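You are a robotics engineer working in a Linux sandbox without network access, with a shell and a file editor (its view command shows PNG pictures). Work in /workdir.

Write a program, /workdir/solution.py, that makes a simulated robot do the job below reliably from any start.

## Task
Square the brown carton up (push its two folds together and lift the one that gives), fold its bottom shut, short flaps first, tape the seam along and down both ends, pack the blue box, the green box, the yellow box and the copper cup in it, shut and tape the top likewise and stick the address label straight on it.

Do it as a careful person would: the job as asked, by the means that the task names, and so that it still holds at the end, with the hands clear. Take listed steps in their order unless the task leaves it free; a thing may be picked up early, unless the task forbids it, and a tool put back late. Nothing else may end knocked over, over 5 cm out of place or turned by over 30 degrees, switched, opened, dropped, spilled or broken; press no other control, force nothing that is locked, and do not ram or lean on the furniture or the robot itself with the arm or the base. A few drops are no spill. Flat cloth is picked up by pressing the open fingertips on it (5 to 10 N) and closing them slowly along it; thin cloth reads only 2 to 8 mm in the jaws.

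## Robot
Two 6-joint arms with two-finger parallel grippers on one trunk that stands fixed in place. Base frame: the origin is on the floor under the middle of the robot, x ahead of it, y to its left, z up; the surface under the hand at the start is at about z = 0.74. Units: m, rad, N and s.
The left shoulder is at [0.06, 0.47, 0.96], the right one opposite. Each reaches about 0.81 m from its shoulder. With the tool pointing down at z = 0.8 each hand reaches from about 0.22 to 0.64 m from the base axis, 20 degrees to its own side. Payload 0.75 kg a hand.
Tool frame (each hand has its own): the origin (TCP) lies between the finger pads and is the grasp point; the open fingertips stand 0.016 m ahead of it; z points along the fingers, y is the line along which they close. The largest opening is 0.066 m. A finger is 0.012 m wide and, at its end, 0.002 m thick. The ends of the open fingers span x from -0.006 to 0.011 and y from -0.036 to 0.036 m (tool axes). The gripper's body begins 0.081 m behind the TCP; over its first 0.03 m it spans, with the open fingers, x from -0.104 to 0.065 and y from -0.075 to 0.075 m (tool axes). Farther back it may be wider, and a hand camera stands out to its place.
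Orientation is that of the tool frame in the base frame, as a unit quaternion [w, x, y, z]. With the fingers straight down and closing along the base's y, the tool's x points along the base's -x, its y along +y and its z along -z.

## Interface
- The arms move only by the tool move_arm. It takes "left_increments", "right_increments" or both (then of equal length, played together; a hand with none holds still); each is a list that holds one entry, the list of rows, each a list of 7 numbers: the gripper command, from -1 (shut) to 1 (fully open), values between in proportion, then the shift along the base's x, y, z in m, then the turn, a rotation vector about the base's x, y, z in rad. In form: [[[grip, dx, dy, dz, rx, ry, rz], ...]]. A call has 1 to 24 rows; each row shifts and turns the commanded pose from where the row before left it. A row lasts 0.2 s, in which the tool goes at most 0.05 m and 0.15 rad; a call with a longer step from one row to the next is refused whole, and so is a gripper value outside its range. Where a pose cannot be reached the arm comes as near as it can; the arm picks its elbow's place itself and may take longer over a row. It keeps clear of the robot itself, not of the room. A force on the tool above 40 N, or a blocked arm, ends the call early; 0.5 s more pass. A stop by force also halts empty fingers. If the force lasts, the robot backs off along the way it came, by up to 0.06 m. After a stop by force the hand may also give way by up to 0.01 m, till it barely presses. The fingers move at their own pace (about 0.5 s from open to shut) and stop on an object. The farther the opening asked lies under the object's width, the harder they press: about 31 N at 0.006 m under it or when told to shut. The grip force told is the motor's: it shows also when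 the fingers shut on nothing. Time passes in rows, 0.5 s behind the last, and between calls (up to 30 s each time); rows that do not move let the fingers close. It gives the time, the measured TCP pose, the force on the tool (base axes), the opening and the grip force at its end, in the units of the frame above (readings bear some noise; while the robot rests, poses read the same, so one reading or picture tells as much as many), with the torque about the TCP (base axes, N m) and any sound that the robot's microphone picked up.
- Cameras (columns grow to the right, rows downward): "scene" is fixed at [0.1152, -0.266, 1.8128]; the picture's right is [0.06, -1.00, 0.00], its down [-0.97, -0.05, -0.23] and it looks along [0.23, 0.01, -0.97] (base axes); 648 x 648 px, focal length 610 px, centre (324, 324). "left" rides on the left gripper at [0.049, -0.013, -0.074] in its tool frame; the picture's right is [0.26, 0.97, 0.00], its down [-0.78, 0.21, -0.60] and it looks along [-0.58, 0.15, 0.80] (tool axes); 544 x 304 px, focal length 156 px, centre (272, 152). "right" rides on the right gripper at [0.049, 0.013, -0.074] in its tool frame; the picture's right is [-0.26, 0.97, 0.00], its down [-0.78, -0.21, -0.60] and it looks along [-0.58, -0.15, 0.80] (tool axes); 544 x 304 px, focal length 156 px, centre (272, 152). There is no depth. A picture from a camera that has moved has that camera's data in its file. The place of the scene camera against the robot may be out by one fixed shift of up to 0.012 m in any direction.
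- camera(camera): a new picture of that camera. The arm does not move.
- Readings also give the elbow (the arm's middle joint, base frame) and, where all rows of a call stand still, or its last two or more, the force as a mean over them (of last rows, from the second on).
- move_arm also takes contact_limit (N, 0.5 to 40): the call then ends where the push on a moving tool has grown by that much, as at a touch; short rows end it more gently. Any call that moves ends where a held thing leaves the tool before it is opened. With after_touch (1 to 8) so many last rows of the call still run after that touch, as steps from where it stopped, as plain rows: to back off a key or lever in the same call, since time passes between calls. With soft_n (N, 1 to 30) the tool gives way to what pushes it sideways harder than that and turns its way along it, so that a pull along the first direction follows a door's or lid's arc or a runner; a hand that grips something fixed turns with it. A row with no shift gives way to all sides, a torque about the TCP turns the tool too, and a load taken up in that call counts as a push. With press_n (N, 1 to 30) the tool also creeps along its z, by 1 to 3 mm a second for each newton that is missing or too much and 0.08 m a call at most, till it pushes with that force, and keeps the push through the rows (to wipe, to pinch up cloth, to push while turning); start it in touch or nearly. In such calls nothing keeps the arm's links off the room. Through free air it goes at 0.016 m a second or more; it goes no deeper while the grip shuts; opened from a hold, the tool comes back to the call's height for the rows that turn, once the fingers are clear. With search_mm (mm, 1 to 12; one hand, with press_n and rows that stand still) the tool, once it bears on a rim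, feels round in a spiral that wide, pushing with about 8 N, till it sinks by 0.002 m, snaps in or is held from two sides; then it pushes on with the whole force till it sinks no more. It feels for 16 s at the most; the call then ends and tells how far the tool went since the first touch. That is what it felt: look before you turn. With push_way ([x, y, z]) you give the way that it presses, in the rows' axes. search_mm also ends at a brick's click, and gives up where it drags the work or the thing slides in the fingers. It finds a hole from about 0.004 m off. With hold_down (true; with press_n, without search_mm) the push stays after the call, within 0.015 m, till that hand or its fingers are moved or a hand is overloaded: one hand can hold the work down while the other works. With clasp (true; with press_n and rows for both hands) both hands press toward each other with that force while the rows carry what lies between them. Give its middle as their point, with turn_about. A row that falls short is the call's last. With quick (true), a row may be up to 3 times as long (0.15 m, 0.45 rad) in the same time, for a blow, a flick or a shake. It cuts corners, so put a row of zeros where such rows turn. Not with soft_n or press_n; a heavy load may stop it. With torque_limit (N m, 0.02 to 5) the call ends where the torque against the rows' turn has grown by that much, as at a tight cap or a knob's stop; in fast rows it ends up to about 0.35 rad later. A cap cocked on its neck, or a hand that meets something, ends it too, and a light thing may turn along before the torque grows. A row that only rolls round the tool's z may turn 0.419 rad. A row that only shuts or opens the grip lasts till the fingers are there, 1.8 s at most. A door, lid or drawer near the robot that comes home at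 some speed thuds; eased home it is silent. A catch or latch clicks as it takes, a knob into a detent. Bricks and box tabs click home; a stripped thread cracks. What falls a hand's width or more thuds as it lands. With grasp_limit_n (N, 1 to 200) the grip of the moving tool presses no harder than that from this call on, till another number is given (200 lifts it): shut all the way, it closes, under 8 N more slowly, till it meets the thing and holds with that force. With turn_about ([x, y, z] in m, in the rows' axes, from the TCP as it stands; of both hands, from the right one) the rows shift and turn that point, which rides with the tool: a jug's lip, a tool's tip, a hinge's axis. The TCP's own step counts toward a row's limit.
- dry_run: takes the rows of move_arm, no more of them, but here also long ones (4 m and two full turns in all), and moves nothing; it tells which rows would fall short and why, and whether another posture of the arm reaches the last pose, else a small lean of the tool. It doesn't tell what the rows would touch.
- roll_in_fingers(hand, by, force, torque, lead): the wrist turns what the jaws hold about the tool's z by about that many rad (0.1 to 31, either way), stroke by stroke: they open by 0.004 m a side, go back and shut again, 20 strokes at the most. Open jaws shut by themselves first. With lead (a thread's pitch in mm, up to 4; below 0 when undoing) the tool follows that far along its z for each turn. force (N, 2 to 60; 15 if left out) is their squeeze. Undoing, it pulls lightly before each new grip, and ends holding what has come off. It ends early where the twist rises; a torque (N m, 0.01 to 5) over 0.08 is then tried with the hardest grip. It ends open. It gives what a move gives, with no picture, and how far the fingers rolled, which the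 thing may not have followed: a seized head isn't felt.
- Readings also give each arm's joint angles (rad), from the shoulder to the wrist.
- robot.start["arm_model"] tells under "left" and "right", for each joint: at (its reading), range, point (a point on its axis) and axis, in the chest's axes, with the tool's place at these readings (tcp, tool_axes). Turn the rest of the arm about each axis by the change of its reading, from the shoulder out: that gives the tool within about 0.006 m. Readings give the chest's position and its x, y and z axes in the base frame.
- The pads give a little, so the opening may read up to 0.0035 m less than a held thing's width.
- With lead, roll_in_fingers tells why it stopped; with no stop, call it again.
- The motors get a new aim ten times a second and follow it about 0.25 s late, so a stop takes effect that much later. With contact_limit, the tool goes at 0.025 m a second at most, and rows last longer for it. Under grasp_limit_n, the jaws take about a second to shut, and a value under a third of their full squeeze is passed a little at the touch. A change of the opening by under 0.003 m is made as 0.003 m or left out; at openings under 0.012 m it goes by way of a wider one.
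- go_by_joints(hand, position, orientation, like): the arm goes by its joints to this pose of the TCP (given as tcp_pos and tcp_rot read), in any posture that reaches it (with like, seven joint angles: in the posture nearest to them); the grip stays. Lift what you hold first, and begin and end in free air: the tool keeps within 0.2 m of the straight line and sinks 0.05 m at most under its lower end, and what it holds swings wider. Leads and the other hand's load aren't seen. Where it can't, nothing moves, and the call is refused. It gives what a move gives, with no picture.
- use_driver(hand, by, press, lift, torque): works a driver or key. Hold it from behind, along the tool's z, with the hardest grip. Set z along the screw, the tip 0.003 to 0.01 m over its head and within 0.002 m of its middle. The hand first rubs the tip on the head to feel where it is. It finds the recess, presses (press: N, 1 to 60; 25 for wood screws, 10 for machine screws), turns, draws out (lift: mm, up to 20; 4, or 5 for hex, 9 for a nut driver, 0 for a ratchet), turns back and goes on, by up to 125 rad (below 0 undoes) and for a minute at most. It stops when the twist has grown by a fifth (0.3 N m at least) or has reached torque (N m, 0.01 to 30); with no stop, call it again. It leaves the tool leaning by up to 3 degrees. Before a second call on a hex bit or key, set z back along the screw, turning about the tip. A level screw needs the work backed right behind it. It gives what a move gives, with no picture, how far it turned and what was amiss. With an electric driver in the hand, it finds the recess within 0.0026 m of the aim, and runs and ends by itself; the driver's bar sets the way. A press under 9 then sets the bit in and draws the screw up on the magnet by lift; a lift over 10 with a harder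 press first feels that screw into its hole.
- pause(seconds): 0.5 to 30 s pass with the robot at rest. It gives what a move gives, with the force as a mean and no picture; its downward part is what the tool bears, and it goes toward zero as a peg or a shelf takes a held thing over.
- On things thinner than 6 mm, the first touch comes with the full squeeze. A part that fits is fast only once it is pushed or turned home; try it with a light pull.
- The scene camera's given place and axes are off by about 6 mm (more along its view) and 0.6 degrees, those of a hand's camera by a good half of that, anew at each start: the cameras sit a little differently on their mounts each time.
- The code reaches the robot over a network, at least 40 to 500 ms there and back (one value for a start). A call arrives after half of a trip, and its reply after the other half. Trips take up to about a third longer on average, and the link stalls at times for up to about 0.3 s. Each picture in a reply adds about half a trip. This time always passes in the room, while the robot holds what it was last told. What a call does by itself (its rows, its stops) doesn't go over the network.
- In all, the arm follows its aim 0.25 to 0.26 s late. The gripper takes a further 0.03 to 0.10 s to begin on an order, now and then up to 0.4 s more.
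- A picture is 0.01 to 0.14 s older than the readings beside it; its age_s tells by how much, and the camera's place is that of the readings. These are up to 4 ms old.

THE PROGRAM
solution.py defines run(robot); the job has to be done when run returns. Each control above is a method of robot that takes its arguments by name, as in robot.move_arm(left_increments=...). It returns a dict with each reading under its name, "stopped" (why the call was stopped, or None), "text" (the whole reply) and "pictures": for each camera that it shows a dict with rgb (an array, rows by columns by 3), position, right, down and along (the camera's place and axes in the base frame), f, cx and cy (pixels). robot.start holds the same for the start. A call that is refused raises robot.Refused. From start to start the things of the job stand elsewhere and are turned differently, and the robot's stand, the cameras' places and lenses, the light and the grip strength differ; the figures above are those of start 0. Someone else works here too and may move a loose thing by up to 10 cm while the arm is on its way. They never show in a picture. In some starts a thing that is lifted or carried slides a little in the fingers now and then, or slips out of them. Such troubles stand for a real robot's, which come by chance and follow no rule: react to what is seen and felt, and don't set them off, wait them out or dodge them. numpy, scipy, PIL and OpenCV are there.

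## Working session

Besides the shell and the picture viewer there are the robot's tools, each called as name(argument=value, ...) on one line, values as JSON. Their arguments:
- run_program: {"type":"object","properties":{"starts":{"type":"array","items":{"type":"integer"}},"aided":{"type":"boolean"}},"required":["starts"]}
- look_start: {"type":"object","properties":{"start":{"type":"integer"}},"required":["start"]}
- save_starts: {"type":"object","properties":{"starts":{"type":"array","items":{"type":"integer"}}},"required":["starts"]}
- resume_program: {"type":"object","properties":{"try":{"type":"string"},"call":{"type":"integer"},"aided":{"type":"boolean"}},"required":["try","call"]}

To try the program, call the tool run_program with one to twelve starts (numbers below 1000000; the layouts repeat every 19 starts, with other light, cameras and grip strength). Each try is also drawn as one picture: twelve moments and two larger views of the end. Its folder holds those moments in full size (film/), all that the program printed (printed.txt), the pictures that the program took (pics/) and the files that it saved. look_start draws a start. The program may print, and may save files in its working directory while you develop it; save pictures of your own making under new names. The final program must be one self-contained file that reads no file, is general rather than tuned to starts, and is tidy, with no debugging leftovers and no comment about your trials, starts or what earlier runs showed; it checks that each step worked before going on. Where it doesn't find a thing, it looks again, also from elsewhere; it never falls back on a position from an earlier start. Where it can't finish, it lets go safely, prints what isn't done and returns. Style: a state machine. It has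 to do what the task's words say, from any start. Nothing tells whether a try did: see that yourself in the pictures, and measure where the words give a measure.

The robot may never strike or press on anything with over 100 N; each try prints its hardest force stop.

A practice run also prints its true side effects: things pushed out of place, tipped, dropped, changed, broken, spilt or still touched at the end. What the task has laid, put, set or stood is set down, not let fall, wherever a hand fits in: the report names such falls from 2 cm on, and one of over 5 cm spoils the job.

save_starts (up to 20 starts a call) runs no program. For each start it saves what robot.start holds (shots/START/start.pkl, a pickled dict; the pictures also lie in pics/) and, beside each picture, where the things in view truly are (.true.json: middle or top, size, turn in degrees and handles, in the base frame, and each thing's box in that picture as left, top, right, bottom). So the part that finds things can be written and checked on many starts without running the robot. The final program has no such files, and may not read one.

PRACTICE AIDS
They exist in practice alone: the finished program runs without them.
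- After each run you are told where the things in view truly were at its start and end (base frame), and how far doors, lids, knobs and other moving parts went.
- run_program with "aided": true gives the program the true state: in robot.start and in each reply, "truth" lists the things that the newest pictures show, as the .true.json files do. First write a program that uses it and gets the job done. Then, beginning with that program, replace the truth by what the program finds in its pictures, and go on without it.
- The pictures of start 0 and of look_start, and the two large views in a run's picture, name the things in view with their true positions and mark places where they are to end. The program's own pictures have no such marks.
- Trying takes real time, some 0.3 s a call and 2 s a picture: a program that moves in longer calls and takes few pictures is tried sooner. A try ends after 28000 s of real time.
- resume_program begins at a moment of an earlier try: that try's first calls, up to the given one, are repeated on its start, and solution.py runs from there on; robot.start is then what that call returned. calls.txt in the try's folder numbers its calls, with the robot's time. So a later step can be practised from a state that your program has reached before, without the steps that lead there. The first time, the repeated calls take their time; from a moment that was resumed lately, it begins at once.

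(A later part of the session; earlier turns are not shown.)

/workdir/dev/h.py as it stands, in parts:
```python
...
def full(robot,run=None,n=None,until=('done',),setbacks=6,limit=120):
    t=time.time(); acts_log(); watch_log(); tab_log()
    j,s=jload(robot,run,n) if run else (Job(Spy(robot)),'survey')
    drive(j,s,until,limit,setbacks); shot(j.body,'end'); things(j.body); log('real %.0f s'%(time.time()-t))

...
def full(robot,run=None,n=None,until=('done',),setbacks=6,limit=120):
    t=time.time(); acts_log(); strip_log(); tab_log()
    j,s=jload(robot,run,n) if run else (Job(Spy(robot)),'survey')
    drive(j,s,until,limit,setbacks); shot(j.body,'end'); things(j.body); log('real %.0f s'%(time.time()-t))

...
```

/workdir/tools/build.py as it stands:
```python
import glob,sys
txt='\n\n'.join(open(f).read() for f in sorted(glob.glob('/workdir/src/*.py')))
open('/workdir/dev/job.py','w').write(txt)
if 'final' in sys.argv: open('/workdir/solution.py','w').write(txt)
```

```bash
cd /workdir && sed -n 200,260p dev/h.py && cat tools/sm && cat src/90_job.py
```

```text
def patch(j):
    for k,v in dict(trued=0,steps_done=1).items(): vars(j).setdefault(k,v)
    w=j.bench; vars(w).setdefault('eye',w.cameras[None].given[:3,3])
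    for a in j.body.arms:
        if vars(a).get('home') is None: a.home=choose_home(a,w.eye)
def strip_log():
    lk=Strip.look
    def look(s):
        lk(s); w=s.bench; b=s.body; G=np.linalg.inv(s.frame)@s.arm.pose@w.gun.hold; t=b.robot.truth.get('red tape gun'); tr=''
        if t and 'handles' in t:
            try:
                F=np.linalg.inv(w.carton.as_if(true_carton(b,w.carton.T)).seam_frame); c,h=apply(F,[t['centre'],t['handles'][0]]); dc,dh=c-G[:3,3],h-apply(G,HANDLE)
                tr='true y %.0f (c %s)'%(1000*(apply(G,ROLLER)+dc+(dc-dh)*1.6)[1],mm(dc))
            except Exception as e: tr='?'
        d=G[:3,0]; log('   look',b.robot.n,mm(apply(G,ROLLER)),'ln%.0f tl%.0f sw%.0f'%(deg(math.atan2(d[0],-d[2])),deg(math.asin(-G[2,2])),deg(swing_of(w.gun.hold))),tr,'aside',mm([s.aside]))
    Strip.look=look
def full(robot,run=None,n=None,until=('done',),setbacks=6,limit=120):
    t=time.time(); acts_log(); strip_log(); tab_log()
    j,s=jload(robot,run,n) if run else (Job(Spy(robot)),'survey')
    drive(j,s,until,limit,setbacks); shot(j.body,'end'); things(j.body); log('real %.0f s'%(time.time()-t))

def clasp_trace(j,pics=()):
    """per move, for each hand: tip in the true carton's frame (along, across, up), error and force along the axis (+ = squeezed)"""
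    b=j.body; w=j.bench; cl=J.clasp_and_lead
    def traced(bench,plan,goal):
        k=[0]
        log('goal',mm(goal[:2,3]),'%.0f'%deg(bearing(goal[:3,0])),'n',len(plan[b.left].poses),*[f'{a.side[0]} z%s'%ff(100*(bench.carton.T[:3,:3].T@plan[a].poses[1][:3,2])) for a in b.arms])
        def fn():
            T=b.robot.truth; ax=unit(b.left.tip-b.right.tip); c=T['brown carton']; o=[]
            for a in b.arms:
                e=a.pose[:3,3]-a.aim[:3,3]; s=-a.sign; ea=e@ax*s; fa=a.force@ax*s
                o.append(f"{a.side[0]} e{ea*1e3:.0f}/{1e3*np.linalg.norm(e-ax*(e@ax)):.0f} ld{1e3*a.lead[:3]@ax*s:.0f}/{1e3*np.linalg.norm(a.lead[:3]-ax*(a.lead[:3]@ax)):.0f} F{fa:.0f}/{np.linalg.norm(a.force-ax*(a.force@ax)):.0f} r{deg(np.linalg.norm(turn_of(a.pose[:3,:3]@a.aim[:3,:3].T))):.0f}")
            mid=(b.left.tip+b.right.tip)/2
            log(k[0],b.robot.n,*o,'gap %.0f'%(1e3*np.linalg.norm(b.left.tip-b.right.tip)),'d %.0f'%(1e3*np.linalg.norm(mid-vec(*c['centre']))),'y%.0f/%.0f t%s'%(c['yaw'],wrap(deg(bearing(ax))+90,180)-90,c['tilt']))
            if k[0] in pics: shot(b,f'k{k[0]}')
            k[0]+=1
        cf=Bench.confirm
        def confirm(s,t): cf(s,t); trace(b,fn)
        Bench.confirm=confirm
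        try: cl(bench,plan,goal)
        except Setback as e: log('SETBACK',e)
        shot(b,'after'); raise SystemExit
    J.clasp_and_lead=traced
def until_exit(j,s):
    try:
        for _ in range(6): s=getattr(j,s)()
    except SystemExit: pass
def clasp_log(j,stop=True):
    b=j.body; cl=Body.clasp; lead=J.clasp_and_lead
    def clasp(s,goals,*a):
        n=s.robot.n
        try: cl(s,goals,*a)
        finally:
            k=s.robot.n-n; ax=unit(s.left.tip-s.right.tip); shot(s); c=s.robot.truth['brown carton']; mid=(s.left.tip+s.right.tip)/2
            log(n,k,*[f"{x.side[0]} e{1e3*np.linalg.norm(np.cross((x.pose-goals[x])[:3,3],ax)):.0f} F{x.force@ax*-x.sign:.0f}/{np.linalg.norm(np.cross(x.force,ax)):.0f}" for x in s.arms],'gap %.0f'%(1e3*np.linalg.norm(s.left.tip-s.right.tip)),'d %.0f'%(1e3*np.linalg.norm(mid-vec(*c['centre']))),'y%.0f/%.0f t%s'%(c['yaw'],wrap(deg(bearing(ax))+90,180)-90,c['tilt']))
    Body.clasp=clasp
    def traced(bench,plan,goal):
        log('goal',mm(goal[:2,3]),'%.0f'%deg(bearing(goal[:3,0])))
        try: lead(bench,plan,goal)
        except Setback as e: log('SETBACK',e)
        shot(b,'after'); log('end',mm(true_carton(b,goal.copy())[:3,3])); raise SystemExit
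#!/bin/bash
# summary of the last N runs
for d in $(ls -d /workdir/runs/*|tail -${1:-1}); do echo "== $(basename $d)"; awk '/^[0-9]+ [a-z_]+$/{s=$2; if(s!=p)printf "%s:%s ",s,$1; p=s} /SETBACK|Error|recover failed|END|real |  ! |refused/{print "\n" substr($0,1,170); p=""} /heard.*(thud|crack|tear|clatter)/{print "\n" substr($0,1,90)}' $d/log.txt | grep -v '^$'; done
# ---------------------------------------------------------------- the job

STEPS = ["square the carton", "fold and tape the bottom", "pack the carton", "fold and tape the top", "stick the label on"]
MOST_VISITS, MOST_SETBACKS = 24, 25


class Job:
    """The state machine. Each state looks, does what is still missing and names the next state."""

    def __init__(self, robot):
        self.body = Body(robot)
        self.bench = Bench(self.body)
        self.trued = self.steps_done = 0

    def run(self):
        state, visits, setbacks = "survey", Counter(), 0
        while state != "done":
            visits[state, self.steps_done] += 1
            if visits[state, self.steps_done] > MOST_VISITS or setbacks > MOST_SETBACKS:
                return self.give_up()
            try:
                state = getattr(self, state)()
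            except Setback as setback:
                print(f"{state}: {setback}")
                setbacks += 1
                state = self.recover(state)
        print("The carton is packed, taped and labelled.")

    def survey(self):
        self.bench.survey()
        return "square"

    def square(self):
        bench, carton = self.bench, self.bench.carton
        bench.refresh()
        if deg(carton.angle) > 85:
            self.steps_done = 1
            return "fold_short"
        plan = squaring_place(bench, bench.solids(carton, *bench.items))
        if plan is None:
            raise Setback("there is no room to square the carton")
        room = squaring_room(bench, plan)
        if store_one(bench, items_in(bench, room + [WORK_AREA]), room + [WORK_AREA]):
            return "square"
        if any(draw_nearer(bench, item) for item in bench.items if not within_reach(bench, item)):
            return "square"
        if items_in(bench, room):
            plan = squaring_place(bench, bench.solids(carton))
        if plan is None:
            clear_one(bench, room)
        elif plan.place is carton.T:
            raise_walls(bench, plan)
        elif not slide(bench, self.body.right, carton, plan.place):
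            raise Setback("the carton cannot be drawn to its place")
        return "square"

    def labelling_worth(self, carton, solids):
        shut = carton.as_if()
        shut.set_flaps(shut.short, SQUARE)
        shut.set_flaps(shut.long, SQUARE)
        return 0.3 + least_score(plan_label(self.body.left, self.bench.feeder, shut, solids))

    def sealing_worth(self, carton, solids):
        score = least_score(plan_long_flaps(self.body, carton, solids).values())
        if score > 0:
            score = min(score, least_score(plan_taping(self.body, carton, solids).values()))
        if score > 0 and carton.rigid:
            score = min(score, max(self.labelling_worth(carton, solids), 0.3))
        return score

    def folding_worth(self, carton, solids):
        score = least_score(plan_short_flaps(self.body, carton, solids).values())
        return score if score < 0.5 else min(score, 0.5 + max(self.sealing_worth(carton, solids), 0) / 2)

    def fold_short(self):
        bench, carton = self.bench, self.bench.carton
        bench.refresh()
        if not bring(bench, UPRIGHT if carton.rigid else BOTTOM_UP, (-90, -80, -70, -54, -48, -42), self.folding_worth):
            return "fold_short"
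        if not carton.rigid and abs(deg(carton.angle) - 90.5) > 4 + self.trued:
            self.trued += 1
            true_up(bench)
            return "fold_short"
        fold_short_flaps(bench, plan_short_flaps(self.body, carton, bench.solids(carton, *bench.items)))
        return "fold_long"

    def fold_long(self):
        bench, carton = self.bench, self.bench.carton
        bench.refresh()
        if not bring(bench, UPRIGHT if carton.rigid else BOTTOM_UP, range(-54, -29, 4), self.sealing_worth):
            return "fold_long"
        fold_long_flaps(bench, plan_long_flaps(self.body, carton, bench.solids(carton, *bench.items)))
        return "fetch_gun"

    def check_flaps(self):
        """Long flaps that have hardly been bent were jammed by the short ones."""
        bench = self.bench
        bench.park()
        if not bench.fit_flaps():
            bench.refresh()
        return "fold_long" if bench.carton.least_bend > rad(22) else "fold_short"

    def fetch_gun(self):
        take_gun(self.bench)
        return "tape"

    def tape(self):
        set_swing(self.bench)
        strip = Strip(self.bench)
        strip.up_the_wall()
        strip.along_the_top()
        strip.down_the_wall()
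        strip.cut()
        return "return_gun"

    def return_gun(self):
        self.bench.park(self.body.left)
        lay_gun(self.bench)
        return "check_tape"

    def check_tape(self):
        bench, carton = self.bench, self.bench.carton
        bench.park()
        bench.fit_flaps()
        if not seam_is_taped(bench.refresh(), carton) or min(tab_length(bench, arm) for arm in self.body.arms) < 0.03:
            return "fold_long"
        self.steps_done += 1
        if carton.rigid:
            return "label"
        carton.rigid = True
        return "pack"

    def packing_worth(self, carton, solids):
        if carton.T[1, 3] > PACKING_LEFTMOST:
            return -np.inf
        return least_score(plan_packing(self.body.right, item, carton, solids) for item in make_items())

    def pack(self):
        bench = self.bench
        view = bench.refresh()
        if bench.carton.way == UPRIGHT and is_packed(bench, view, bench.items[0]):
            bench.items.pop(0)
        if not bench.items:
            self.steps_done = 3
            return "fold_short"
        if bring(bench, UPRIGHT, range(-30, 11, 8), self.packing_worth):
            pack(bench, bench.items[0])
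        return "pack"

    def label(self):
        bench, carton = self.bench, self.bench.carton
        bench.refresh()
        if not bring(bench, UPRIGHT, range(-60, -29, 10), self.labelling_worth):
            return "label"
        taking, laying = plan_label(self.body.left, bench.feeder, carton, bench.solids(carton))
        take_label(bench, taking)
        lay_label(bench, laying)
        return "press_label"

    def press_label(self):
        bench = self.bench
        view = bench.refresh()
        bench.label.T = label_place(bench.carton)
        if not bench.refine(bench.label, view):
            return "label"
        press_label(bench)
        return "finish"

    def finish(self):
        bench, gun = self.bench, self.bench.gun
        bench.refresh()
        if np.linalg.norm((gun.T - gun.home)[:3, 3]) < 0.035 and abs(wrap(bearing(gun.T[:3, 0]) - bearing(gun.home[:3, 0]))) < rad(22):
            return "done"
        take_gun(bench)
        lay_gun(bench)
        return "finish"

    def recover(self, state):
        """Free the hands after a setback, and name the state to go on with."""
        body, bench = self.body, self.bench
        with_gun = bench.gun.T is None and bench.gun.home is not None and holds_gun(body.right)
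        if with_gun and state == "tape":
            with contextlib.suppress(Setback):
                body.back_off(body.right)
        if bench.gun.T is None and not with_gun:
            bench.gun.T = bench.gun.home
        for arm in body.arms:
            with contextlib.suppress(Setback):
                let_go(bench, arm, keep=with_gun and arm is body.right)
        if with_gun and state != "finish":
            return "return_gun"
        if with_gun:
            with contextlib.suppress(Setback):
                lay_gun(bench)
        return {"fold_long": "check_flaps", "fetch_gun": "check_flaps", "tape": "check_flaps",
                "return_gun": "check_tape", "label": "press_label"}.get(state, state)

    def give_up(self):
        with contextlib.suppress(Setback):
            if self.recover("return_gun") == "return_gun":
                self.return_gun()
            self.bench.park()
        print("Not done:", "; ".join(STEPS[self.steps_done:]))


def run(robot):
    Job(robot).run()
```

```bash
cd /workdir && sed -n 260,300p dev/h.py && cat > solution.py <<'E'
import sys; sys.path.insert(0,'/workdir/dev')
from h import *
def run(robot): full(robot,setbacks=5)
E
python3 tools/build.py && cat src/70_packing.py
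```

```text
        shot(b,'after'); log('end',mm(true_carton(b,goal.copy())[:3,3])); raise SystemExit
    if stop: J.clasp_and_lead=traced
def quiet_logs():
    """clasp: calls, worst forces and seen tilt; pack: true places of the items in the carton before and after each release"""
    cl=Body.clasp; sn=Bench.seen_near; sd=J.set_down; lead=J.clasp_and_lead; rec=[]
    def clasp(s,goals,*a):
        n=s.robot.n
        try: cl(s,goals,*a)
        finally:
            ax=unit(s.left.tip-s.right.tip); rec.append('%d:%.0f/%.0f'%(s.robot.n-n,max(np.linalg.norm(x.force) for x in s.arms),1e3*np.linalg.norm(s.left.tip-s.right.tip)-227))
    def seen(s,T):
        r=sn(s,T); c=s.body.robot.truth.get('brown carton',{}); rec.append('[%.0f,%.0f,%s]'%(deg(tilt_of(T)),deg(tilt_of(r)),c.get('tilt',90)-90)); return r
    def led(bench,plan,path):
        rec.clear()
        try: lead(bench,plan,path)
        finally: log('    clasp',*rec)
    def where(b,tag):
        b.robot.truth={k:v for k,v in b.robot.truth.items() if k not in ITEMS}; shot(b,cam='right'); F=np.linalg.inv(packing_frame(W[0].carton))
        log('    ',tag,*[f"{k[0]}({mm(apply(F,t['centre']))};{t.get('tilt',0)})" for k,t in b.robot.truth.items() if k in ITEMS and np.abs(apply(F,t['centre'])[:2]).max()<0.11])
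    W=[]; pk=J.pack
    def pack(bench,item):
        W[:]=[bench]
        def down(b,arm,it,T):
            if np.linalg.norm(flat(T[:3,3]-bench.carton.T[:3,3]))>0.09 or not b.robot.truth: return sd(b,arm,it,T)
            g=Body.grip
            def grip(s,*a,**k): where(s,'held F'+ff(arm.force)); g(s,*a,**k); where(s,'free')
            Body.grip=grip
            try: sd(b,arm,it,T)
            finally: Body.grip=g
        J.set_down=down
        try: pk(bench,item)
        finally: J.set_down=sd
    Body.clasp=clasp; Bench.seen_near=seen; J.clasp_and_lead=led; J.pack=pack
_full=full
def full(robot,*a,**k): quiet_logs(); _full(robot,*a,**k)
# ---------------------------------------------------------------- packing

FLOOR = TABLE + 0.0068
# The hand fits into the carton only leaning, and with its fingertips no lower than this over the floor.
PACKING_TILT, PACKING_HEIGHT, PACKING_ACROSS = rad(23), 0.037, 0.038
# Beside the carton there has to be room in which the right arm can take an item.
PACKING_LEFTMOST = -0.165
# The long wall that the hand leans towards, and the places along the carton at which an item goes down and stays.
# On its way between them the green box sweeps the blue one to the end, where the hand cannot reach.
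SLOTS = {"blue box": (1, 0.029, 0.029), "green box": (1, -0.029, 0.031), "yellow box": (1, -0.027, -0.027), "copper cup": (-1, -0.023, -0.023)}


def packing_grips(item):
    """Tool poses in the item's frame. A box is held by one end, so that the other can reach down to the floor."""
    point, pitch = vec(0, 0, item.half[2] - 0.009), 0.0
    if not item.round:
        point = vec(item.half[0] * 0.62, 0, item.half[2] - 0.012)
        along, up = point[[0, 2]] + item.half[[0, 2]]
        pitch = math.asin(PACKING_HEIGHT / math.hypot(along, up)) - math.atan2(up, along)
    return np.array([planar(0, 0, azimuth, 0) @ tips_at(point, leaning(X, PACKING_TILT - pitch)) for azimuth in azimuths(item)])


def packing_frame(carton):
    """Frame on the carton's floor with x along the seam and y away from the right arm."""
    return planar(*carton.seam_frame[:2, 3], wrap(bearing(carton.T[:3, 0]) + rad(30), math.pi) - rad(30), FLOOR)


def plan_packing(arm, item, carton, solids):
    """How the item, held in a packing grip, is lowered into the carton, makes room there and comes to its place."""
    frame, (side, enter, rest) = packing_frame(carton), SLOTS[item.name]

    def tool(along, height):
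        point = vec(along, side * (PACKING_ACROSS - 0.25 * max(height - 0.06, 0)), PACKING_HEIGHT + height)
        return frame @ tips_at(point, leaning(Y * side, PACKING_TILT))

    path = [tool(enter / 3, 0.165), tool(enter / 3, 0.045), tool(enter, 0.038), tool(enter, 0.009),
            tool(rest, 0.007), tool(rest, 0), tool(rest / 2, 0.045), tool(0, 0.165)]
    return arm.choose([path], 0, solids, ways=(False,))


def packing_grip(arm, item, T, solids):
    """The grip in which the arm can take the item at the pose T to pack it, or None."""
    grips = packing_grips(item)
    choice = arm.choose(descents(T @ grips), 0, solids, open_for(item), ways=(False,))
    return grips[choice.index] if choice and choice.score > 0.5 else None


def is_packed(bench, view, item):
    """Whether the item is seen in the carton, or was put there and is not seen elsewhere."""
    frame = packing_frame(bench.carton)
    if not bench.locate(item, view):
        floor = view.project(apply(frame, np.stack(np.mgrid[-0.1:0.1:CELL, -0.065:0.065:CELL, 0.02:0.021], -1)[:, :, 0]))
        hue = sample(view.hsv[..., 0], floor)
        if (sample(view.mask(item.tint), floor) * (np.abs(hue - np.median(hue)) > 7)).sum() > 15:
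            return True
    return (np.abs(apply(np.linalg.inv(frame), item.T[:3, 3])[:2]) < (HALF_LENGTH, HALF_WIDTH)).all()


def pack(bench, item):
    """Take one step towards having the item in the carton."""
    body, arm, carton, solids = bench.body, bench.body.right, bench.carton, bench.solids(item)
    grip = packing_grip(arm, item, item.T, solids)
    if grip is None:
        handy = (T for T in free_places(bench, item, vec(0.34, -0.03, 0))
                 if all(packing_grip(arm, item, moved(T, Y * shift), solids) is not None for shift in (0.012, -0.005)))
        if not transfer(bench, item, handy):
            make_room(bench, item, [(planar(0.34, -0.03, 0), vec(0.08, 0.06, 0.05))])
        return
    choice = plan_packing(arm, item, carton, bench.solids(carton, item))
    take(bench, arm, item, grip, False)
    body.travel(arm, choice.joints[0], solids, gently=True)
    body.go({arm: choice.poses[0]}, fix=2, within=0.002)
    for T in choice.poses[1:5]:
        body.go({arm: T}, pace=0.008, fix=2, within=0.0015)
    set_down(body, arm, item, choice.poses[5])
    item.T = choice.poses[5] @ np.linalg.inv(grip)
    for T in choice.poses[6:]:
        body.go({arm: T}, pace=0.012, fix=1, within=0.002)
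```

run_program(starts=[77,80,82,83,84,85,87,92], aided=true)

```text
start 77: the program ran to its end; ended at 2413 s after 1574 calls; force stops 0; side effects: none; picture: runs/145_start77/film.png
truly, at the start (base frame, m): brown carton middle [0.391, -0.143, 0.742], turned -94.0 degrees; blue box middle [0.536, 0.044, 0.756], turned 167.0 degrees; brown carton inside top [0.346, -0.14, 0.818], turned -94.0 degrees; green box middle [0.357, 0.03, 0.754], turned -36.0 degrees; yellow box middle [0.37, 0.273, 0.752], turned 140.0 degrees; copper cup middle [0.389, 0.16, 0.761], turned -117.0 degrees; address label middle [0.531, 0.205, 0.815], turned -77.0 degrees; brown carton left wall middle [0.393, -0.108, 0.748], turned to 2.0 degrees (shut 90.0, open 0.0); brown carton left bottom flap middle [0.309, -0.102, 0.748], turned to 0.0 degrees (shut 90.0, open 0.0); brown carton front bottom flap middle [0.302, -0.137, 0.742], turned to 0.0 degrees (shut 90.0, open 0.0); brown carton left top flap middle [0.478, -0.115, 0.748], turned to 0.0 degrees (shut 90.0, open 0.0); brown carton front top flap middle [0.479, -0.15, 0.742], turned to 0.0 degrees (shut 90.0, open 0.0); brown carton back wall middle [0.38, -0.293, 0.751], turned to 178.0 degrees (shut 90.0, open 0.0); label feeder middle [0.556, 0.211, 0.777], turned -77.0 degrees; brown carton back bottom flap middle [0.291, -0.286, 0.751], turned to 0.0 degrees (shut 90.0, open 0.0); brown carton back top flap middle [0.468, -0.3, 0.751], turned to 0.0 degrees (shut 90.0, open 0.0)
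truly, at the end (base frame, m): brown carton middle [0.44, -0.125, 0.792], turned -37.0 degrees; address label middle [0.413, -0.165, 0.845], turned -127.0 degrees
truly, parts that move: brown carton left wall turns from 90 (shut) to 0 (open) degrees: 2 at the start, 2 to 135 on the way, 89.1 at the end; brown carton left bottom flap turns from 90 (shut) to 0 (open) degrees: 0 at the start, 0 to 151.7 on the way, 89.7 at the end; brown carton front bottom flap turns from 90 (shut) to 0 (open) degrees: 0 at the start, -1.7 to 90.3 on the way, 90 at the end; brown carton left top flap turns from 90 (shut) to 0 (open) degrees: 0 at the start, 0 to 150.1 on the way, 90 at the end; brown carton front top flap turns from 90 (shut) to 0 (open) degrees: 0 at the start, -5.8 to 90.3 on the way, 90.3 at the end; brown carton back wall turns from 90 (shut) to 0 (open) degrees: 178 at the start, 45 to 178 on the way, 90.9 at the end; brown carton back bottom flap turns from 90 (shut) to 0 (open) degrees: 0 at the start, -7.6 to 90.3 on the way, 90 at the end; brown carton back top flap turns from 90 (shut) to 0 (open) degrees: 0 at the start, -3.7 to 90.3 on the way, 89.9 at the end

start 80: the program ran to its end; ended at 2374 s after 1693 calls; force stops 1, the hardest at 40 N; side effects: none; picture: runs/145_start80/film.png
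truly, at the start (base frame, m): brown carton middle [0.329, -0.165, 0.742], turned -85.0 degrees; blue box middle [0.546, -0.085, 0.756], turned -82.0 degrees; brown carton inside top [0.285, -0.169, 0.818], turned -85.0 degrees; green box middle [0.438, 0.057, 0.754], turned 76.0 degrees; yellow box middle [0.325, 0.272, 0.752], turned 68.0 degrees; copper cup middle [0.283, 0.028, 0.761], turned -85.0 degrees; address label middle [0.563, 0.154, 0.815], turned -69.0 degrees; brown carton back top flap middle [0.43, -0.307, 0.751], turned to 0.0 degrees (shut 90.0, open 0.0); brown carton back wall middle [0.342, -0.315, 0.751], turned to 178.0 degrees (shut 90.0, open 0.0); brown carton front top flap middle [0.418, -0.158, 0.742], turned to 0.0 degrees (shut 90.0, open 0.0); brown carton back bottom flap middle [0.253, -0.322, 0.751], turned to 0.0 degrees (shut 90.0, open 0.0); brown carton left top flap middle [0.411, -0.123, 0.748], turned to 0.0 degrees (shut 90.0, open 0.0); brown carton left wall middle [0.326, -0.13, 0.748], turned to 2.0 degrees (shut 90.0, open 0.0); red tape gun middle [0.419, -0.48, 0.769], turned 0.0 degrees; brown carton front bottom flap middle [0.241, -0.173, 0.742], turned to 0.0 degrees (shut 90.0, open 0.0); brown carton left bottom flap middle [0.242, -0.137, 0.748], turned to 0.0 degrees (shut 90.0, open 0.0)
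truly, at the end (base frame, m): brown carton middle [0.45, -0.121, 0.792], turned -36.0 degrees; address label middle [0.421, -0.162, 0.845], turned -127.0 degrees; red tape gun middle [0.417, -0.456, 0.769], turned 16.0 degrees
truly, parts that move: brown carton back top flap turns from 90 (shut) to 0 (open) degrees: 0 at the start, -2 to 90.3 on the way, 90 at the end; brown carton back wall turns from 90 (shut) to 0 (open) degrees: 178 at the start, 45 to 178 on the way, 90.7 at the end; brown carton front top flap turns from 90 (shut) to 0 (open) degrees: 0 at the start, -2.6 to 90.3 on the way, 90.3 at the end; brown carton back bottom flap turns from 90 (shut) to 0 (open) degrees: 0 at the start, -6 to 90.4 on the way, 90 at the end; brown carton left top flap turns from 90 (shut) to 0 (open) degrees: 0 at the start, -0.9 to 150.2 on the way, 90 at the end; brown carton left wall turns from 90 (shut) to 0 (open) degrees: 2 at the start, 2 to 135 on the way, 89.3 at the end; brown carton front bottom flap turns from 90 (shut) to 0 (open) degrees: 0 at the start, -1.7 to 90.3 on the way, 89.9 at the end; brown carton left bottom flap turns from 90 (shut) to 0 (open) degrees: 0 at the start, -0.5 to 150.8 on the way, 89.7 at the end

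start 82: the program ran to its end; ended at 1413 s after 850 calls; force stops 0; side effects: none; picture: runs/145_start82/film.png
truly, at the start (base frame, m): blue box middle [0.508, 0.161, 0.756], turned -2.0 degrees; brown carton inside top [0.359, -0.08, 0.818], turned -85.0 degrees; green box middle [0.279, 0.096, 0.754], turned -139.0 degrees; yellow box middle [0.394, 0.172, 0.752], turned 152.0 degrees; copper cup middle [0.222, 0.193, 0.761], turned -90.0 degrees; address label middle [0.4, 0.306, 0.815], turned -93.0 degrees; brown carton back wall middle [0.416, -0.225, 0.751], turned to 178.0 degrees (shut 90.0, open 0.0); brown carton left wall middle [0.401, -0.041, 0.748], turned to 2.0 degrees (shut 90.0, open 0.0); brown carton front bottom flap middle [0.315, -0.084, 0.742], turned to 0.0 degrees (shut 90.0, open 0.0); brown carton back bottom flap middle [0.328, -0.233, 0.751], turned to 0.0 degrees (shut 90.0, open 0.0); brown carton left bottom flap middle [0.316, -0.048, 0.748], turned to 0.0 degrees (shut 90.0, open 0.0); brown carton front top flap middle [0.492, -0.069, 0.742], turned to 0.0 degrees (shut 90.0, open 0.0); brown carton back top flap middle [0.505, -0.218, 0.751], turned to 0.0 degrees (shut 90.0, open 0.0); brown carton left top flap middle [0.486, -0.034, 0.748], turned to 0.0 degrees (shut 90.0, open 0.0); label feeder middle [0.426, 0.305, 0.777], turned -93.0 degrees; red tape gun middle [0.375, -0.423, 0.769], turned 1.0 degrees
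truly, at the end (base frame, m): brown carton middle [0.253, -0.2, 0.866], turned -68.0 degrees; blue box middle [0.508, 0.161, 0.756], turned -2.0 degrees; brown carton inside top [0.324, -0.171, 0.911], turned -68.0 degrees; green box middle [0.558, 0.277, 0.754], turned -180.0 degrees; yellow box middle [0.293, 0.278, 0.752], turned -1.0 degrees; copper cup middle [0.222, 0.193, 0.761], turned -90.0 degrees; address label middle [0.4, 0.306, 0.815], turned -93.0 degrees; brown carton left wall middle [0.283, -0.07, 0.866], turned to 87.4 degrees (shut 90.0, open 0.0); brown carton right wall middle [0.367, -0.278, 0.866], turned to 87.4 degrees (shut 90.0, open 0.0); brown carton right bottom flap middle [0.354, -0.242, 0.913], turned to 89.7 degrees (shut 90.0, open 0.0); brown carton left bottom flap middle [0.296, -0.106, 0.913], turned to 89.7 degrees (shut 90.0, open 0.0); brown carton left top flap middle [0.283, -0.07, 0.782], turned to 0.0 degrees (shut 90.0, open 0.0); brown carton right top flap middle [0.367, -0.278, 0.782], turned to -0.0 degrees (shut 90.0, open 0.0); brown carton back bottom flap middle [0.362, -0.163, 0.917], turned to 89.7 degrees (shut 90.0, open 0.0); brown carton front bottom flap middle [0.288, -0.185, 0.917], turned to 90.0 degrees (shut 90.0, open 0.0); brown carton back wall middle [0.398, -0.148, 0.866], turned to 92.6 degrees (shut 90.0, open 0.0)
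truly, parts that move: brown carton back wall turns from 90 (shut) to 0 (open) degrees: 178 at the start, 45 to 178 on the way, 92.6 at the end; brown carton left wall turns from 90 (shut) to 0 (open) degrees: 2 at the start, 2 to 135 on the way, 87.4 at the end; brown carton front bottom flap turns from 90 (shut) to 0 (open) degrees: 0 at the start, -2 to 90.3 on the way, 90 at the end; brown carton back bottom flap turns from 90 (shut) to 0 (open) degrees: 0 at the start, -6.8 to 90.3 on the way, 89.7 at the end; brown carton left bottom flap turns from 90 (shut) to 0 (open) degrees: 0 at the start, 0 to 151.5 on the way, 89.7 at the end; brown carton front top flap turns from 90 (shut) to 0 (open) degrees: 0 at the start, -1.6 to 9.7 on the way, -0.2 at the end; brown carton back top flap turns from 90 (shut) to 0 (open) degrees: 0 at the start, 0 to 5.7 on the way, 1.9 at the end; brown carton left top flap turns from 90 (shut) to 0 (open) degrees: 0 at the start, 0 to 0 on the way, 0 at the end

start 83: the program ran to its end; ended at 1236 s after 729 calls; force stops 5, the hardest at 40 N; side effects: spares carton right is still touched; spares carton left is still touched; picture: runs/145_start83/film.png
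truly, at the start (base frame, m): brown carton middle [0.378, -0.188, 0.742], turned -98.0 degrees; blue box middle [0.615, -0.047, 0.756], turned -94.0 degrees; brown carton inside top [0.334, -0.182, 0.818], turned -98.0 degrees; green box middle [0.524, 0.226, 0.754], turned 71.0 degrees; yellow box middle [0.277, 0.112, 0.752], turned -110.0 degrees; copper cup middle [0.335, 0.193, 0.761], turned 165.0 degrees; address label middle [0.414, 0.024, 0.815], turned -56.0 degrees; brown carton left wall middle [0.384, -0.153, 0.748], turned to 2.0 degrees (shut 90.0, open 0.0); brown carton left bottom flap middle [0.299, -0.141, 0.748], turned to 0.0 degrees (shut 90.0, open 0.0); label feeder middle [0.435, 0.039, 0.777], turned -56.0 degrees; brown carton front bottom flap middle [0.291, -0.175, 0.742], turned to 0.0 degrees (shut 90.0, open 0.0); brown carton left top flap middle [0.468, -0.165, 0.748], turned to 0.0 degrees (shut 90.0, open 0.0); brown carton front top flap middle [0.466, -0.201, 0.742], turned to 0.0 degrees (shut 90.0, open 0.0); brown carton back wall middle [0.357, -0.336, 0.751], turned to 178.0 degrees (shut 90.0, open 0.0); brown carton back bottom flap middle [0.269, -0.324, 0.751], turned to 0.0 degrees (shut 90.0, open 0.0); brown carton back top flap middle [0.445, -0.349, 0.751], turned to 0.0 degrees (shut 90.0, open 0.0)
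truly, at the end (base frame, m): brown carton middle [0.369, -0.225, 0.745], turned -83.0 degrees; blue box middle [0.313, 0.281, 0.756], turned 179.0 degrees; brown carton inside top [0.328, -0.229, 0.824], turned -83.0 degrees; green box middle [0.524, 0.226, 0.754], turned 71.0 degrees; yellow box middle [0.277, 0.112, 0.752], turned -110.0 degrees; copper cup middle [0.335, 0.193, 0.761], turned 165.0 degrees; address label middle [0.421, 0.036, 0.816], turned -48.0 degrees; brown carton right wall middle [0.39, -0.385, 0.801], turned to 47.3 degrees (shut 90.0, open 0.0); brown carton right bottom flap middle [0.306, -0.395, 0.805], turned to 0.3 degrees (shut 90.0, open 0.0); brown carton left wall middle [0.364, -0.164, 0.804], turned to 47.4 degrees (shut 90.0, open 0.0); brown carton back wall middle [0.385, -0.325, 0.86], turned to 132.7 degrees (shut 90.0, open 0.0); brown carton left bottom flap middle [0.28, -0.174, 0.807], turned to -0.3 degrees (shut 90.0, open 0.0); brown carton back bottom flap middle [0.297, -0.335, 0.863], turned to 0.1 degrees (shut 90.0, open 0.0); brown carton front bottom flap middle [0.281, -0.235, 0.75], turned to 1.3 degrees (shut 90.0, open 0.0); brown carton right top flap middle [0.475, -0.375, 0.798], turned to 0.3 degrees (shut 90.0, open 0.0); brown carton left top flap middle [0.448, -0.154, 0.801], turned to -0.8 degrees (shut 90.0, open 0.0)
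truly, parts that move: brown carton left wall turns from 90 (shut) to 0 (open) degrees: 2 at the start, 2 to 52.1 on the way, 47.4 at the end; brown carton left bottom flap turns from 90 (shut) to 0 (open) degrees: 0 at the start, -0.3 to 0 on the way, -0.3 at the end; brown carton front bottom flap turns from 90 (shut) to 0 (open) degrees: 0 at the start, 0 to 1.9 on the way, 1.3 at the end; brown carton left top flap turns from 90 (shut) to 0 (open) degrees: 0 at the start, -0.9 to 0 on the way, -0.8 at the end; brown carton front top flap turns from 90 (shut) to 0 (open) degrees: 0 at the start, 0 to 1.1 on the way, 1.1 at the end; brown carton back wall turns from 90 (shut) to 0 (open) degrees: 178 at the start, 127.9 to 178 on the way, 132.7 at the end; brown carton back bottom flap turns from 90 (shut) to 0 (open) degrees: 0 at the start, 0 to 0.1 on the way, 0.1 at the end; brown carton back top flap turns from 90 (shut) to 0 (open) degrees: 0 at the start, 0 to 0.1 on the way, 0.1 at the end

start 84: the program ran to its end; ended at 1922 s after 1489 calls; force stops 0; side effects: none; picture: runs/145_start84/film.png
truly, at the start (base frame, m): blue box middle [0.53, 0.05, 0.756], turned -163.0 degrees; brown carton inside top [0.325, -0.125, 0.818], turned -90.0 degrees; green box middle [0.344, 0.05, 0.754], turned -70.0 degrees; yellow box middle [0.251, 0.037, 0.752], turned 107.0 degrees; copper cup middle [0.315, 0.197, 0.761], turned -57.0 degrees; address label middle [0.47, 0.185, 0.815], turned -90.0 degrees; brown carton left wall middle [0.37, -0.09, 0.748], turned to 2.0 degrees (shut 90.0, open 0.0); brown carton left bottom flap middle [0.285, -0.09, 0.748], turned to 0.0 degrees (shut 90.0, open 0.0); brown carton front bottom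 flap middle [0.281, -0.125, 0.742], turned to 0.0 degrees (shut 90.0, open 0.0); brown carton left top flap middle [0.455, -0.09, 0.748], turned to 0.0 degrees (shut 90.0, open 0.0); brown carton front top flap middle [0.459, -0.125, 0.742], turned to 0.0 degrees (shut 90.0, open 0.0); brown carton back wall middle [0.37, -0.275, 0.751], turned to 178.0 degrees (shut 90.0, open 0.0); brown carton back bottom flap middle [0.281, -0.275, 0.751], turned to 0.0 degrees (shut 90.0, open 0.0); brown carton back top flap middle [0.459, -0.275, 0.751], turned to 0.0 degrees (shut 90.0, open 0.0); label feeder middle [0.496, 0.185, 0.777], turned -90.0 degrees; leaflet middle [0.729, -0.2, 0.873], turned -90.0 degrees
truly, at the end (base frame, m): brown carton middle [0.447, -0.119, 0.792], turned -35.0 degrees; address label middle [0.417, -0.161, 0.845], turned -125.0 degrees; red tape gun middle [0.404, -0.508, 0.769], turned 2.0 degrees
truly, parts that move: brown carton left wall turns from 90 (shut) to 0 (open) degrees: 2 at the start, 2 to 135 on the way, 89.3 at the end; brown carton left bottom flap turns from 90 (shut) to 0 (open) degrees: 0 at the start, 0 to 151.4 on the way, 89.7 at the end; brown carton front bottom flap turns from 90 (shut) to 0 (open) degrees: 0 at the start, -1.1 to 90.3 on the way, 90 at the end; brown carton left top flap turns from 90 (shut) to 0 (open) degrees: 0 at the start, 0 to 150.1 on the way, 89.9 at the end; brown carton front top flap turns from 90 (shut) to 0 (open) degrees: 0 at the start, -6.3 to 90.3 on the way, 90.2 at the end; brown carton back wall turns from 90 (shut) to 0 (open) degrees: 178 at the start, 45 to 178 on the way, 90.7 at the end; brown carton back bottom flap turns from 90 (shut) to 0 (open) degrees: 0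 at the start, -9.2 to 90.3 on the way, 90 at the end; brown carton back top flap turns from 90 (shut) to 0 (open) degrees: 0 at the start, -4.3 to 90.3 on the way, 90 at the end

start 85: the program ran to its end; ended at 495 s after 297 calls; force stops 0; side effects: none; picture: runs/145_start85/film.png
truly, at the start (base frame, m): brown carton middle [0.333, -0.102, 0.742], turned -105.0 degrees; blue box middle [0.419, 0.099, 0.756], turned 110.0 degrees; brown carton inside top [0.29, -0.091, 0.818], turned -105.0 degrees; green box middle [0.287, 0.105, 0.754], turned -121.0 degrees; yellow box middle [0.427, 0.227, 0.752], turned 97.0 degrees; copper cup middle [0.311, 0.212, 0.761], turned -137.0 degrees; address label middle [0.541, 0.191, 0.815], turned -101.0 degrees; brown carton left wall middle [0.342, -0.068, 0.748], turned to 2.0 degrees (shut 90.0, open 0.0); brown carton left top flap middle [0.424, -0.09, 0.748], turned to 0.0 degrees (shut 90.0, open 0.0); brown carton left bottom flap middle [0.26, -0.047, 0.748], turned to 0.0 degrees (shut 90.0, open 0.0); brown carton front top flap middle [0.419, -0.125, 0.742], turned to 0.0 degrees (shut 90.0, open 0.0); brown carton front bottom flap middle [0.247, -0.08, 0.742], turned to 0.0 degrees (shut 90.0, open 0.0); label feeder middle [0.566, 0.186, 0.777], turned -101.0 degrees; brown carton back wall middle [0.295, -0.247, 0.751], turned to 178.0 degrees (shut 90.0, open 0.0); brown carton back top flap middle [0.381, -0.27, 0.751], turned to 0.0 degrees (shut 90.0, open 0.0); brown carton back bottom flap middle [0.209, -0.225, 0.751], turned to 0.0 degrees (shut 90.0, open 0.0)
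truly, at the end (base frame, m): blue box middle [0.432, 0.351, 0.756], turned 90.0 degrees; green box middle [0.336, 0.326, 0.754], turned -180.0 degrees; yellow box middle [0.427, 0.227, 0.752], turned 97.0 degrees; copper cup middle [0.528, 0.326, 0.761], turned -164.0 degrees; address label middle [0.541, 0.191, 0.815], turned -101.0 degrees; red tape gun middle [0.369, -0.511, 0.769], turned 7.0 degrees
truly, parts that move: brown carton left wall turns from 90 (shut) to 0 (open) degrees: 2 at the start, 2 to 135 on the way, 92.9 at the end; brown carton left top flap turns from 90 (shut) to 0 (open) degrees: 0 at the start, 0 to 0 on the way, 0 at the end; brown carton left bottom flap turns from 90 (shut) to 0 (open) degrees: 0 at the start, 0 to 0 on the way, 0 at the end; brown carton front top flap turns from 90 (shut) to 0 (open) degrees: 0 at the start, 0 to 0.1 on the way, 0.1 at the end; brown carton front bottom flap turns from 90 (shut) to 0 (open) degrees: 0 at the start, 0 to 0.3 on the way, 0.3 at the end; brown carton back wall turns from 90 (shut) to 0 (open) degrees: 178 at the start, 45 to 178 on the way, 87.1 at the end; brown carton back top flap turns from 90 (shut) to 0 (open) degrees: 0 at the start, 0 to 0 on the way, 0 at the end; brown carton back bottom flap turns from 90 (shut) to 0 (open) degrees: 0 at the start, 0 to 0 on the way, 0 at the end

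start 87: the program ran to its end; ended at 2003 s after 1260 calls; force stops 6, the hardest at 40 N; side effects: none; picture: runs/145_start87/film.png
truly, at the start (base frame, m): brown carton middle [0.329, -0.091, 0.742], turned -60.0 degrees; blue box middle [0.467, 0.103, 0.756], turned 11.0 degrees; brown carton inside top [0.291, -0.113, 0.818], turned -60.0 degrees; green box middle [0.312, 0.284, 0.754], turned 156.0 degrees; yellow box middle [0.325, 0.145, 0.752], turned 127.0 degrees; copper cup middle [0.24, 0.16, 0.761], turned -77.0 degrees; address label middle [0.443, 0.242, 0.815], turned -108.0 degrees; brown carton left wall middle [0.312, -0.061, 0.748], turned to 2.0 degrees (shut 90.0, open 0.0); label feeder middle [0.468, 0.234, 0.777], turned -108.0 degrees; brown carton left bottom flap middle [0.238, -0.103, 0.748], turned to 0.0 degrees (shut 90.0, open 0.0); brown carton front bottom flap middle [0.252, -0.135, 0.742], turned to 0.0 degrees (shut 90.0, open 0.0); brown carton left top flap middle [0.385, -0.018, 0.748], turned to 0.0 degrees (shut 90.0, open 0.0); brown carton front top flap middle [0.406, -0.047, 0.742], turned to 0.0 degrees (shut 90.0, open 0.0); brown carton back wall middle [0.404, -0.221, 0.751], turned to 178.0 degrees (shut 90.0, open 0.0); brown carton back bottom flap middle [0.327, -0.265, 0.751], turned to 0.0 degrees (shut 90.0, open 0.0); brown carton back top flap middle [0.481, -0.176, 0.751], turned to 0.0 degrees (shut 90.0, open 0.0)
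truly, at the end (base frame, m): brown carton middle [0.281, -0.228, 0.866], turned -59.0 degrees; blue box middle [0.527, 0.052, 0.756], turned -61.0 degrees; brown carton inside top [0.346, -0.188, 0.911], turned -59.0 degrees; green box middle [0.312, 0.284, 0.754], turned 156.0 degrees; yellow box middle [0.53, 0.34, 0.752], turned 150.0 degrees; copper cup middle [0.24, 0.16, 0.761], turned -77.0 degrees; address label middle [0.443, 0.242, 0.815], turned -108.0 degrees; brown carton right wall middle [0.405, -0.285, 0.866], turned to 88.9 degrees (shut 90.0, open 0.0); brown carton left wall middle [0.289, -0.094, 0.866], turned to 88.9 degrees (shut 90.0, open 0.0); brown carton right bottom flap middle [0.386, -0.252, 0.913], turned to 89.9 degrees (shut 90.0, open 0.0); brown carton left bottom flap middle [0.308, -0.127, 0.913], turned to 89.9 degrees (shut 90.0, open 0.0); brown carton right top flap middle [0.405, -0.285, 0.782], turned to -0.0 degrees (shut 90.0, open 0.0); brown carton left top flap middle [0.289, -0.094, 0.782], turned to -0.2 degrees (shut 90.0, open 0.0); brown carton front bottom flap middle [0.313, -0.208, 0.917], turned to 90.2 degrees (shut 90.0, open 0.0); brown carton back bottom flap middle [0.381, -0.17, 0.917], turned to 90.1 degrees (shut 90.0, open 0.0); brown carton back wall middle [0.413, -0.151, 0.866], turned to 91.1 degrees (shut 90.0, open 0.0)
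truly, parts that move: brown carton left wall turns from 90 (shut) to 0 (open) degrees: 2 at the start, 2 to 135 on the way, 88.9 at the end; brown carton left bottom flap turns from 90 (shut) to 0 (open) degrees: 0 at the start, -0.8 to 152 on the way, 89.9 at the end; brown carton front bottom flap turns from 90 (shut) to 0 (open) degrees: 0 at the start, -1.7 to 90.4 on the way, 90.2 at the end; brown carton left top flap turns from 90 (shut) to 0 (open) degrees: 0 at the start, -0.8 to 0 on the way, -0.2 at the end; brown carton front top flap turns from 90 (shut) to 0 (open) degrees: 0 at the start, -0.6 to 8.8 on the way, 1.2 at the end; brown carton back wall turns from 90 (shut) to 0 (open) degrees: 178 at the start, 45 to 178 on the way, 91.1 at the end; brown carton back bottom flap turns from 90 (shut) to 0 (open) degrees: 0 at the start, -10.6 to 90.4 on the way, 90.1 at the end; brown carton back top flap turns from 90 (shut) to 0 (open) degrees: 0 at the start, 0 to 4.3 on the way, 1.7 at the end

start 92: the program ran to its end; ended at 2197 s after 1668 calls; force stops 0; side effects: none; picture: runs/145_start92/film.png
truly, at the start (base frame, m): blue box middle [0.597, -0.031, 0.756], turned -68.0 degrees; brown carton inside top [0.491, -0.229, 0.818], turned -99.0 degrees; green box middle [0.387, 0.153, 0.754], turned 134.0 degrees; yellow box middle [0.431, -0.036, 0.752], turned -155.0 degrees; copper cup middle [0.341, 0.011, 0.761], turned -29.0 degrees; address label middle [0.577, 0.134, 0.815], turned -88.0 degrees; brown carton back bottom flap middle [0.425, -0.371, 0.751], turned to 0.0 degrees (shut 90.0, open 0.0); brown carton front bottom flap middle [0.448, -0.222, 0.742], turned to 0.0 degrees (shut 90.0, open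 0.0); brown carton left bottom flap middle [0.457, -0.188, 0.748], turned to 0.0 degrees (shut 90.0, open 0.0); brown carton right bottom flap middle [0.424, -0.406, 0.744], turned to -0.0 degrees (shut 90.0, open 0.0); label feeder middle [0.603, 0.135, 0.777], turned -88.0 degrees; brown carton back wall middle [0.513, -0.384, 0.751], turned to 178.0 degrees (shut 90.0, open 0.0); brown carton left wall middle [0.541, -0.201, 0.748], turned to 2.0 degrees (shut 90.0, open 0.0); brown carton right wall middle [0.508, -0.419, 0.744], turned to 2.0 degrees (shut 90.0, open 0.0); brown carton back top flap middle [0.601, -0.397, 0.751], turned to 0.0 degrees (shut 90.0, open 0.0); brown carton front top flap middle [0.623, -0.249, 0.742], turned to 0.0 degrees (shut 90.0, open 0.0)
truly, at the end (base frame, m): brown carton middle [0.432, -0.121, 0.792], turned -34.0 degrees; address label middle [0.403, -0.162, 0.845], turned -123.0 degrees
truly, parts that move: brown carton back bottom flap turns from 90 (shut) to 0 (open) degrees: 0 at the start, -6.4 to 90.3 on the way, 90 at the end; brown carton front bottom flap turns from 90 (shut) to 0 (open) degrees: 0 at the start, -1.7 to 90.3 on the way, 90 at the end; brown carton left bottom flap turns from 90 (shut) to 0 (open) degrees: 0 at the start, 0 to 150.9 on the way, 89.7 at the end; brown carton right bottom flap turns from 90 (shut) to 0 (open) degrees: -0 at the start, -0 to 150.7 on the way, 89.7 at the end; brown carton back wall turns from 90 (shut) to 0 (open) degrees: 178 at the start, 45 to 178 on the way, 90.8 at the end; brown carton left wall turns from 90 (shut) to 0 (open) degrees: 2 at the start, 2 to 135 on the way, 89.2 at the end; brown carton right wall turns from 90 (shut) to 0 (open) degrees: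 2 at the start, 2 to 135 on the way, 89.2 at the end; brown carton back top flap turns from 90 (shut) to 0 (open) degrees: 0 at the start, -1.1 to 90.3 on the way, 90 at the end
```

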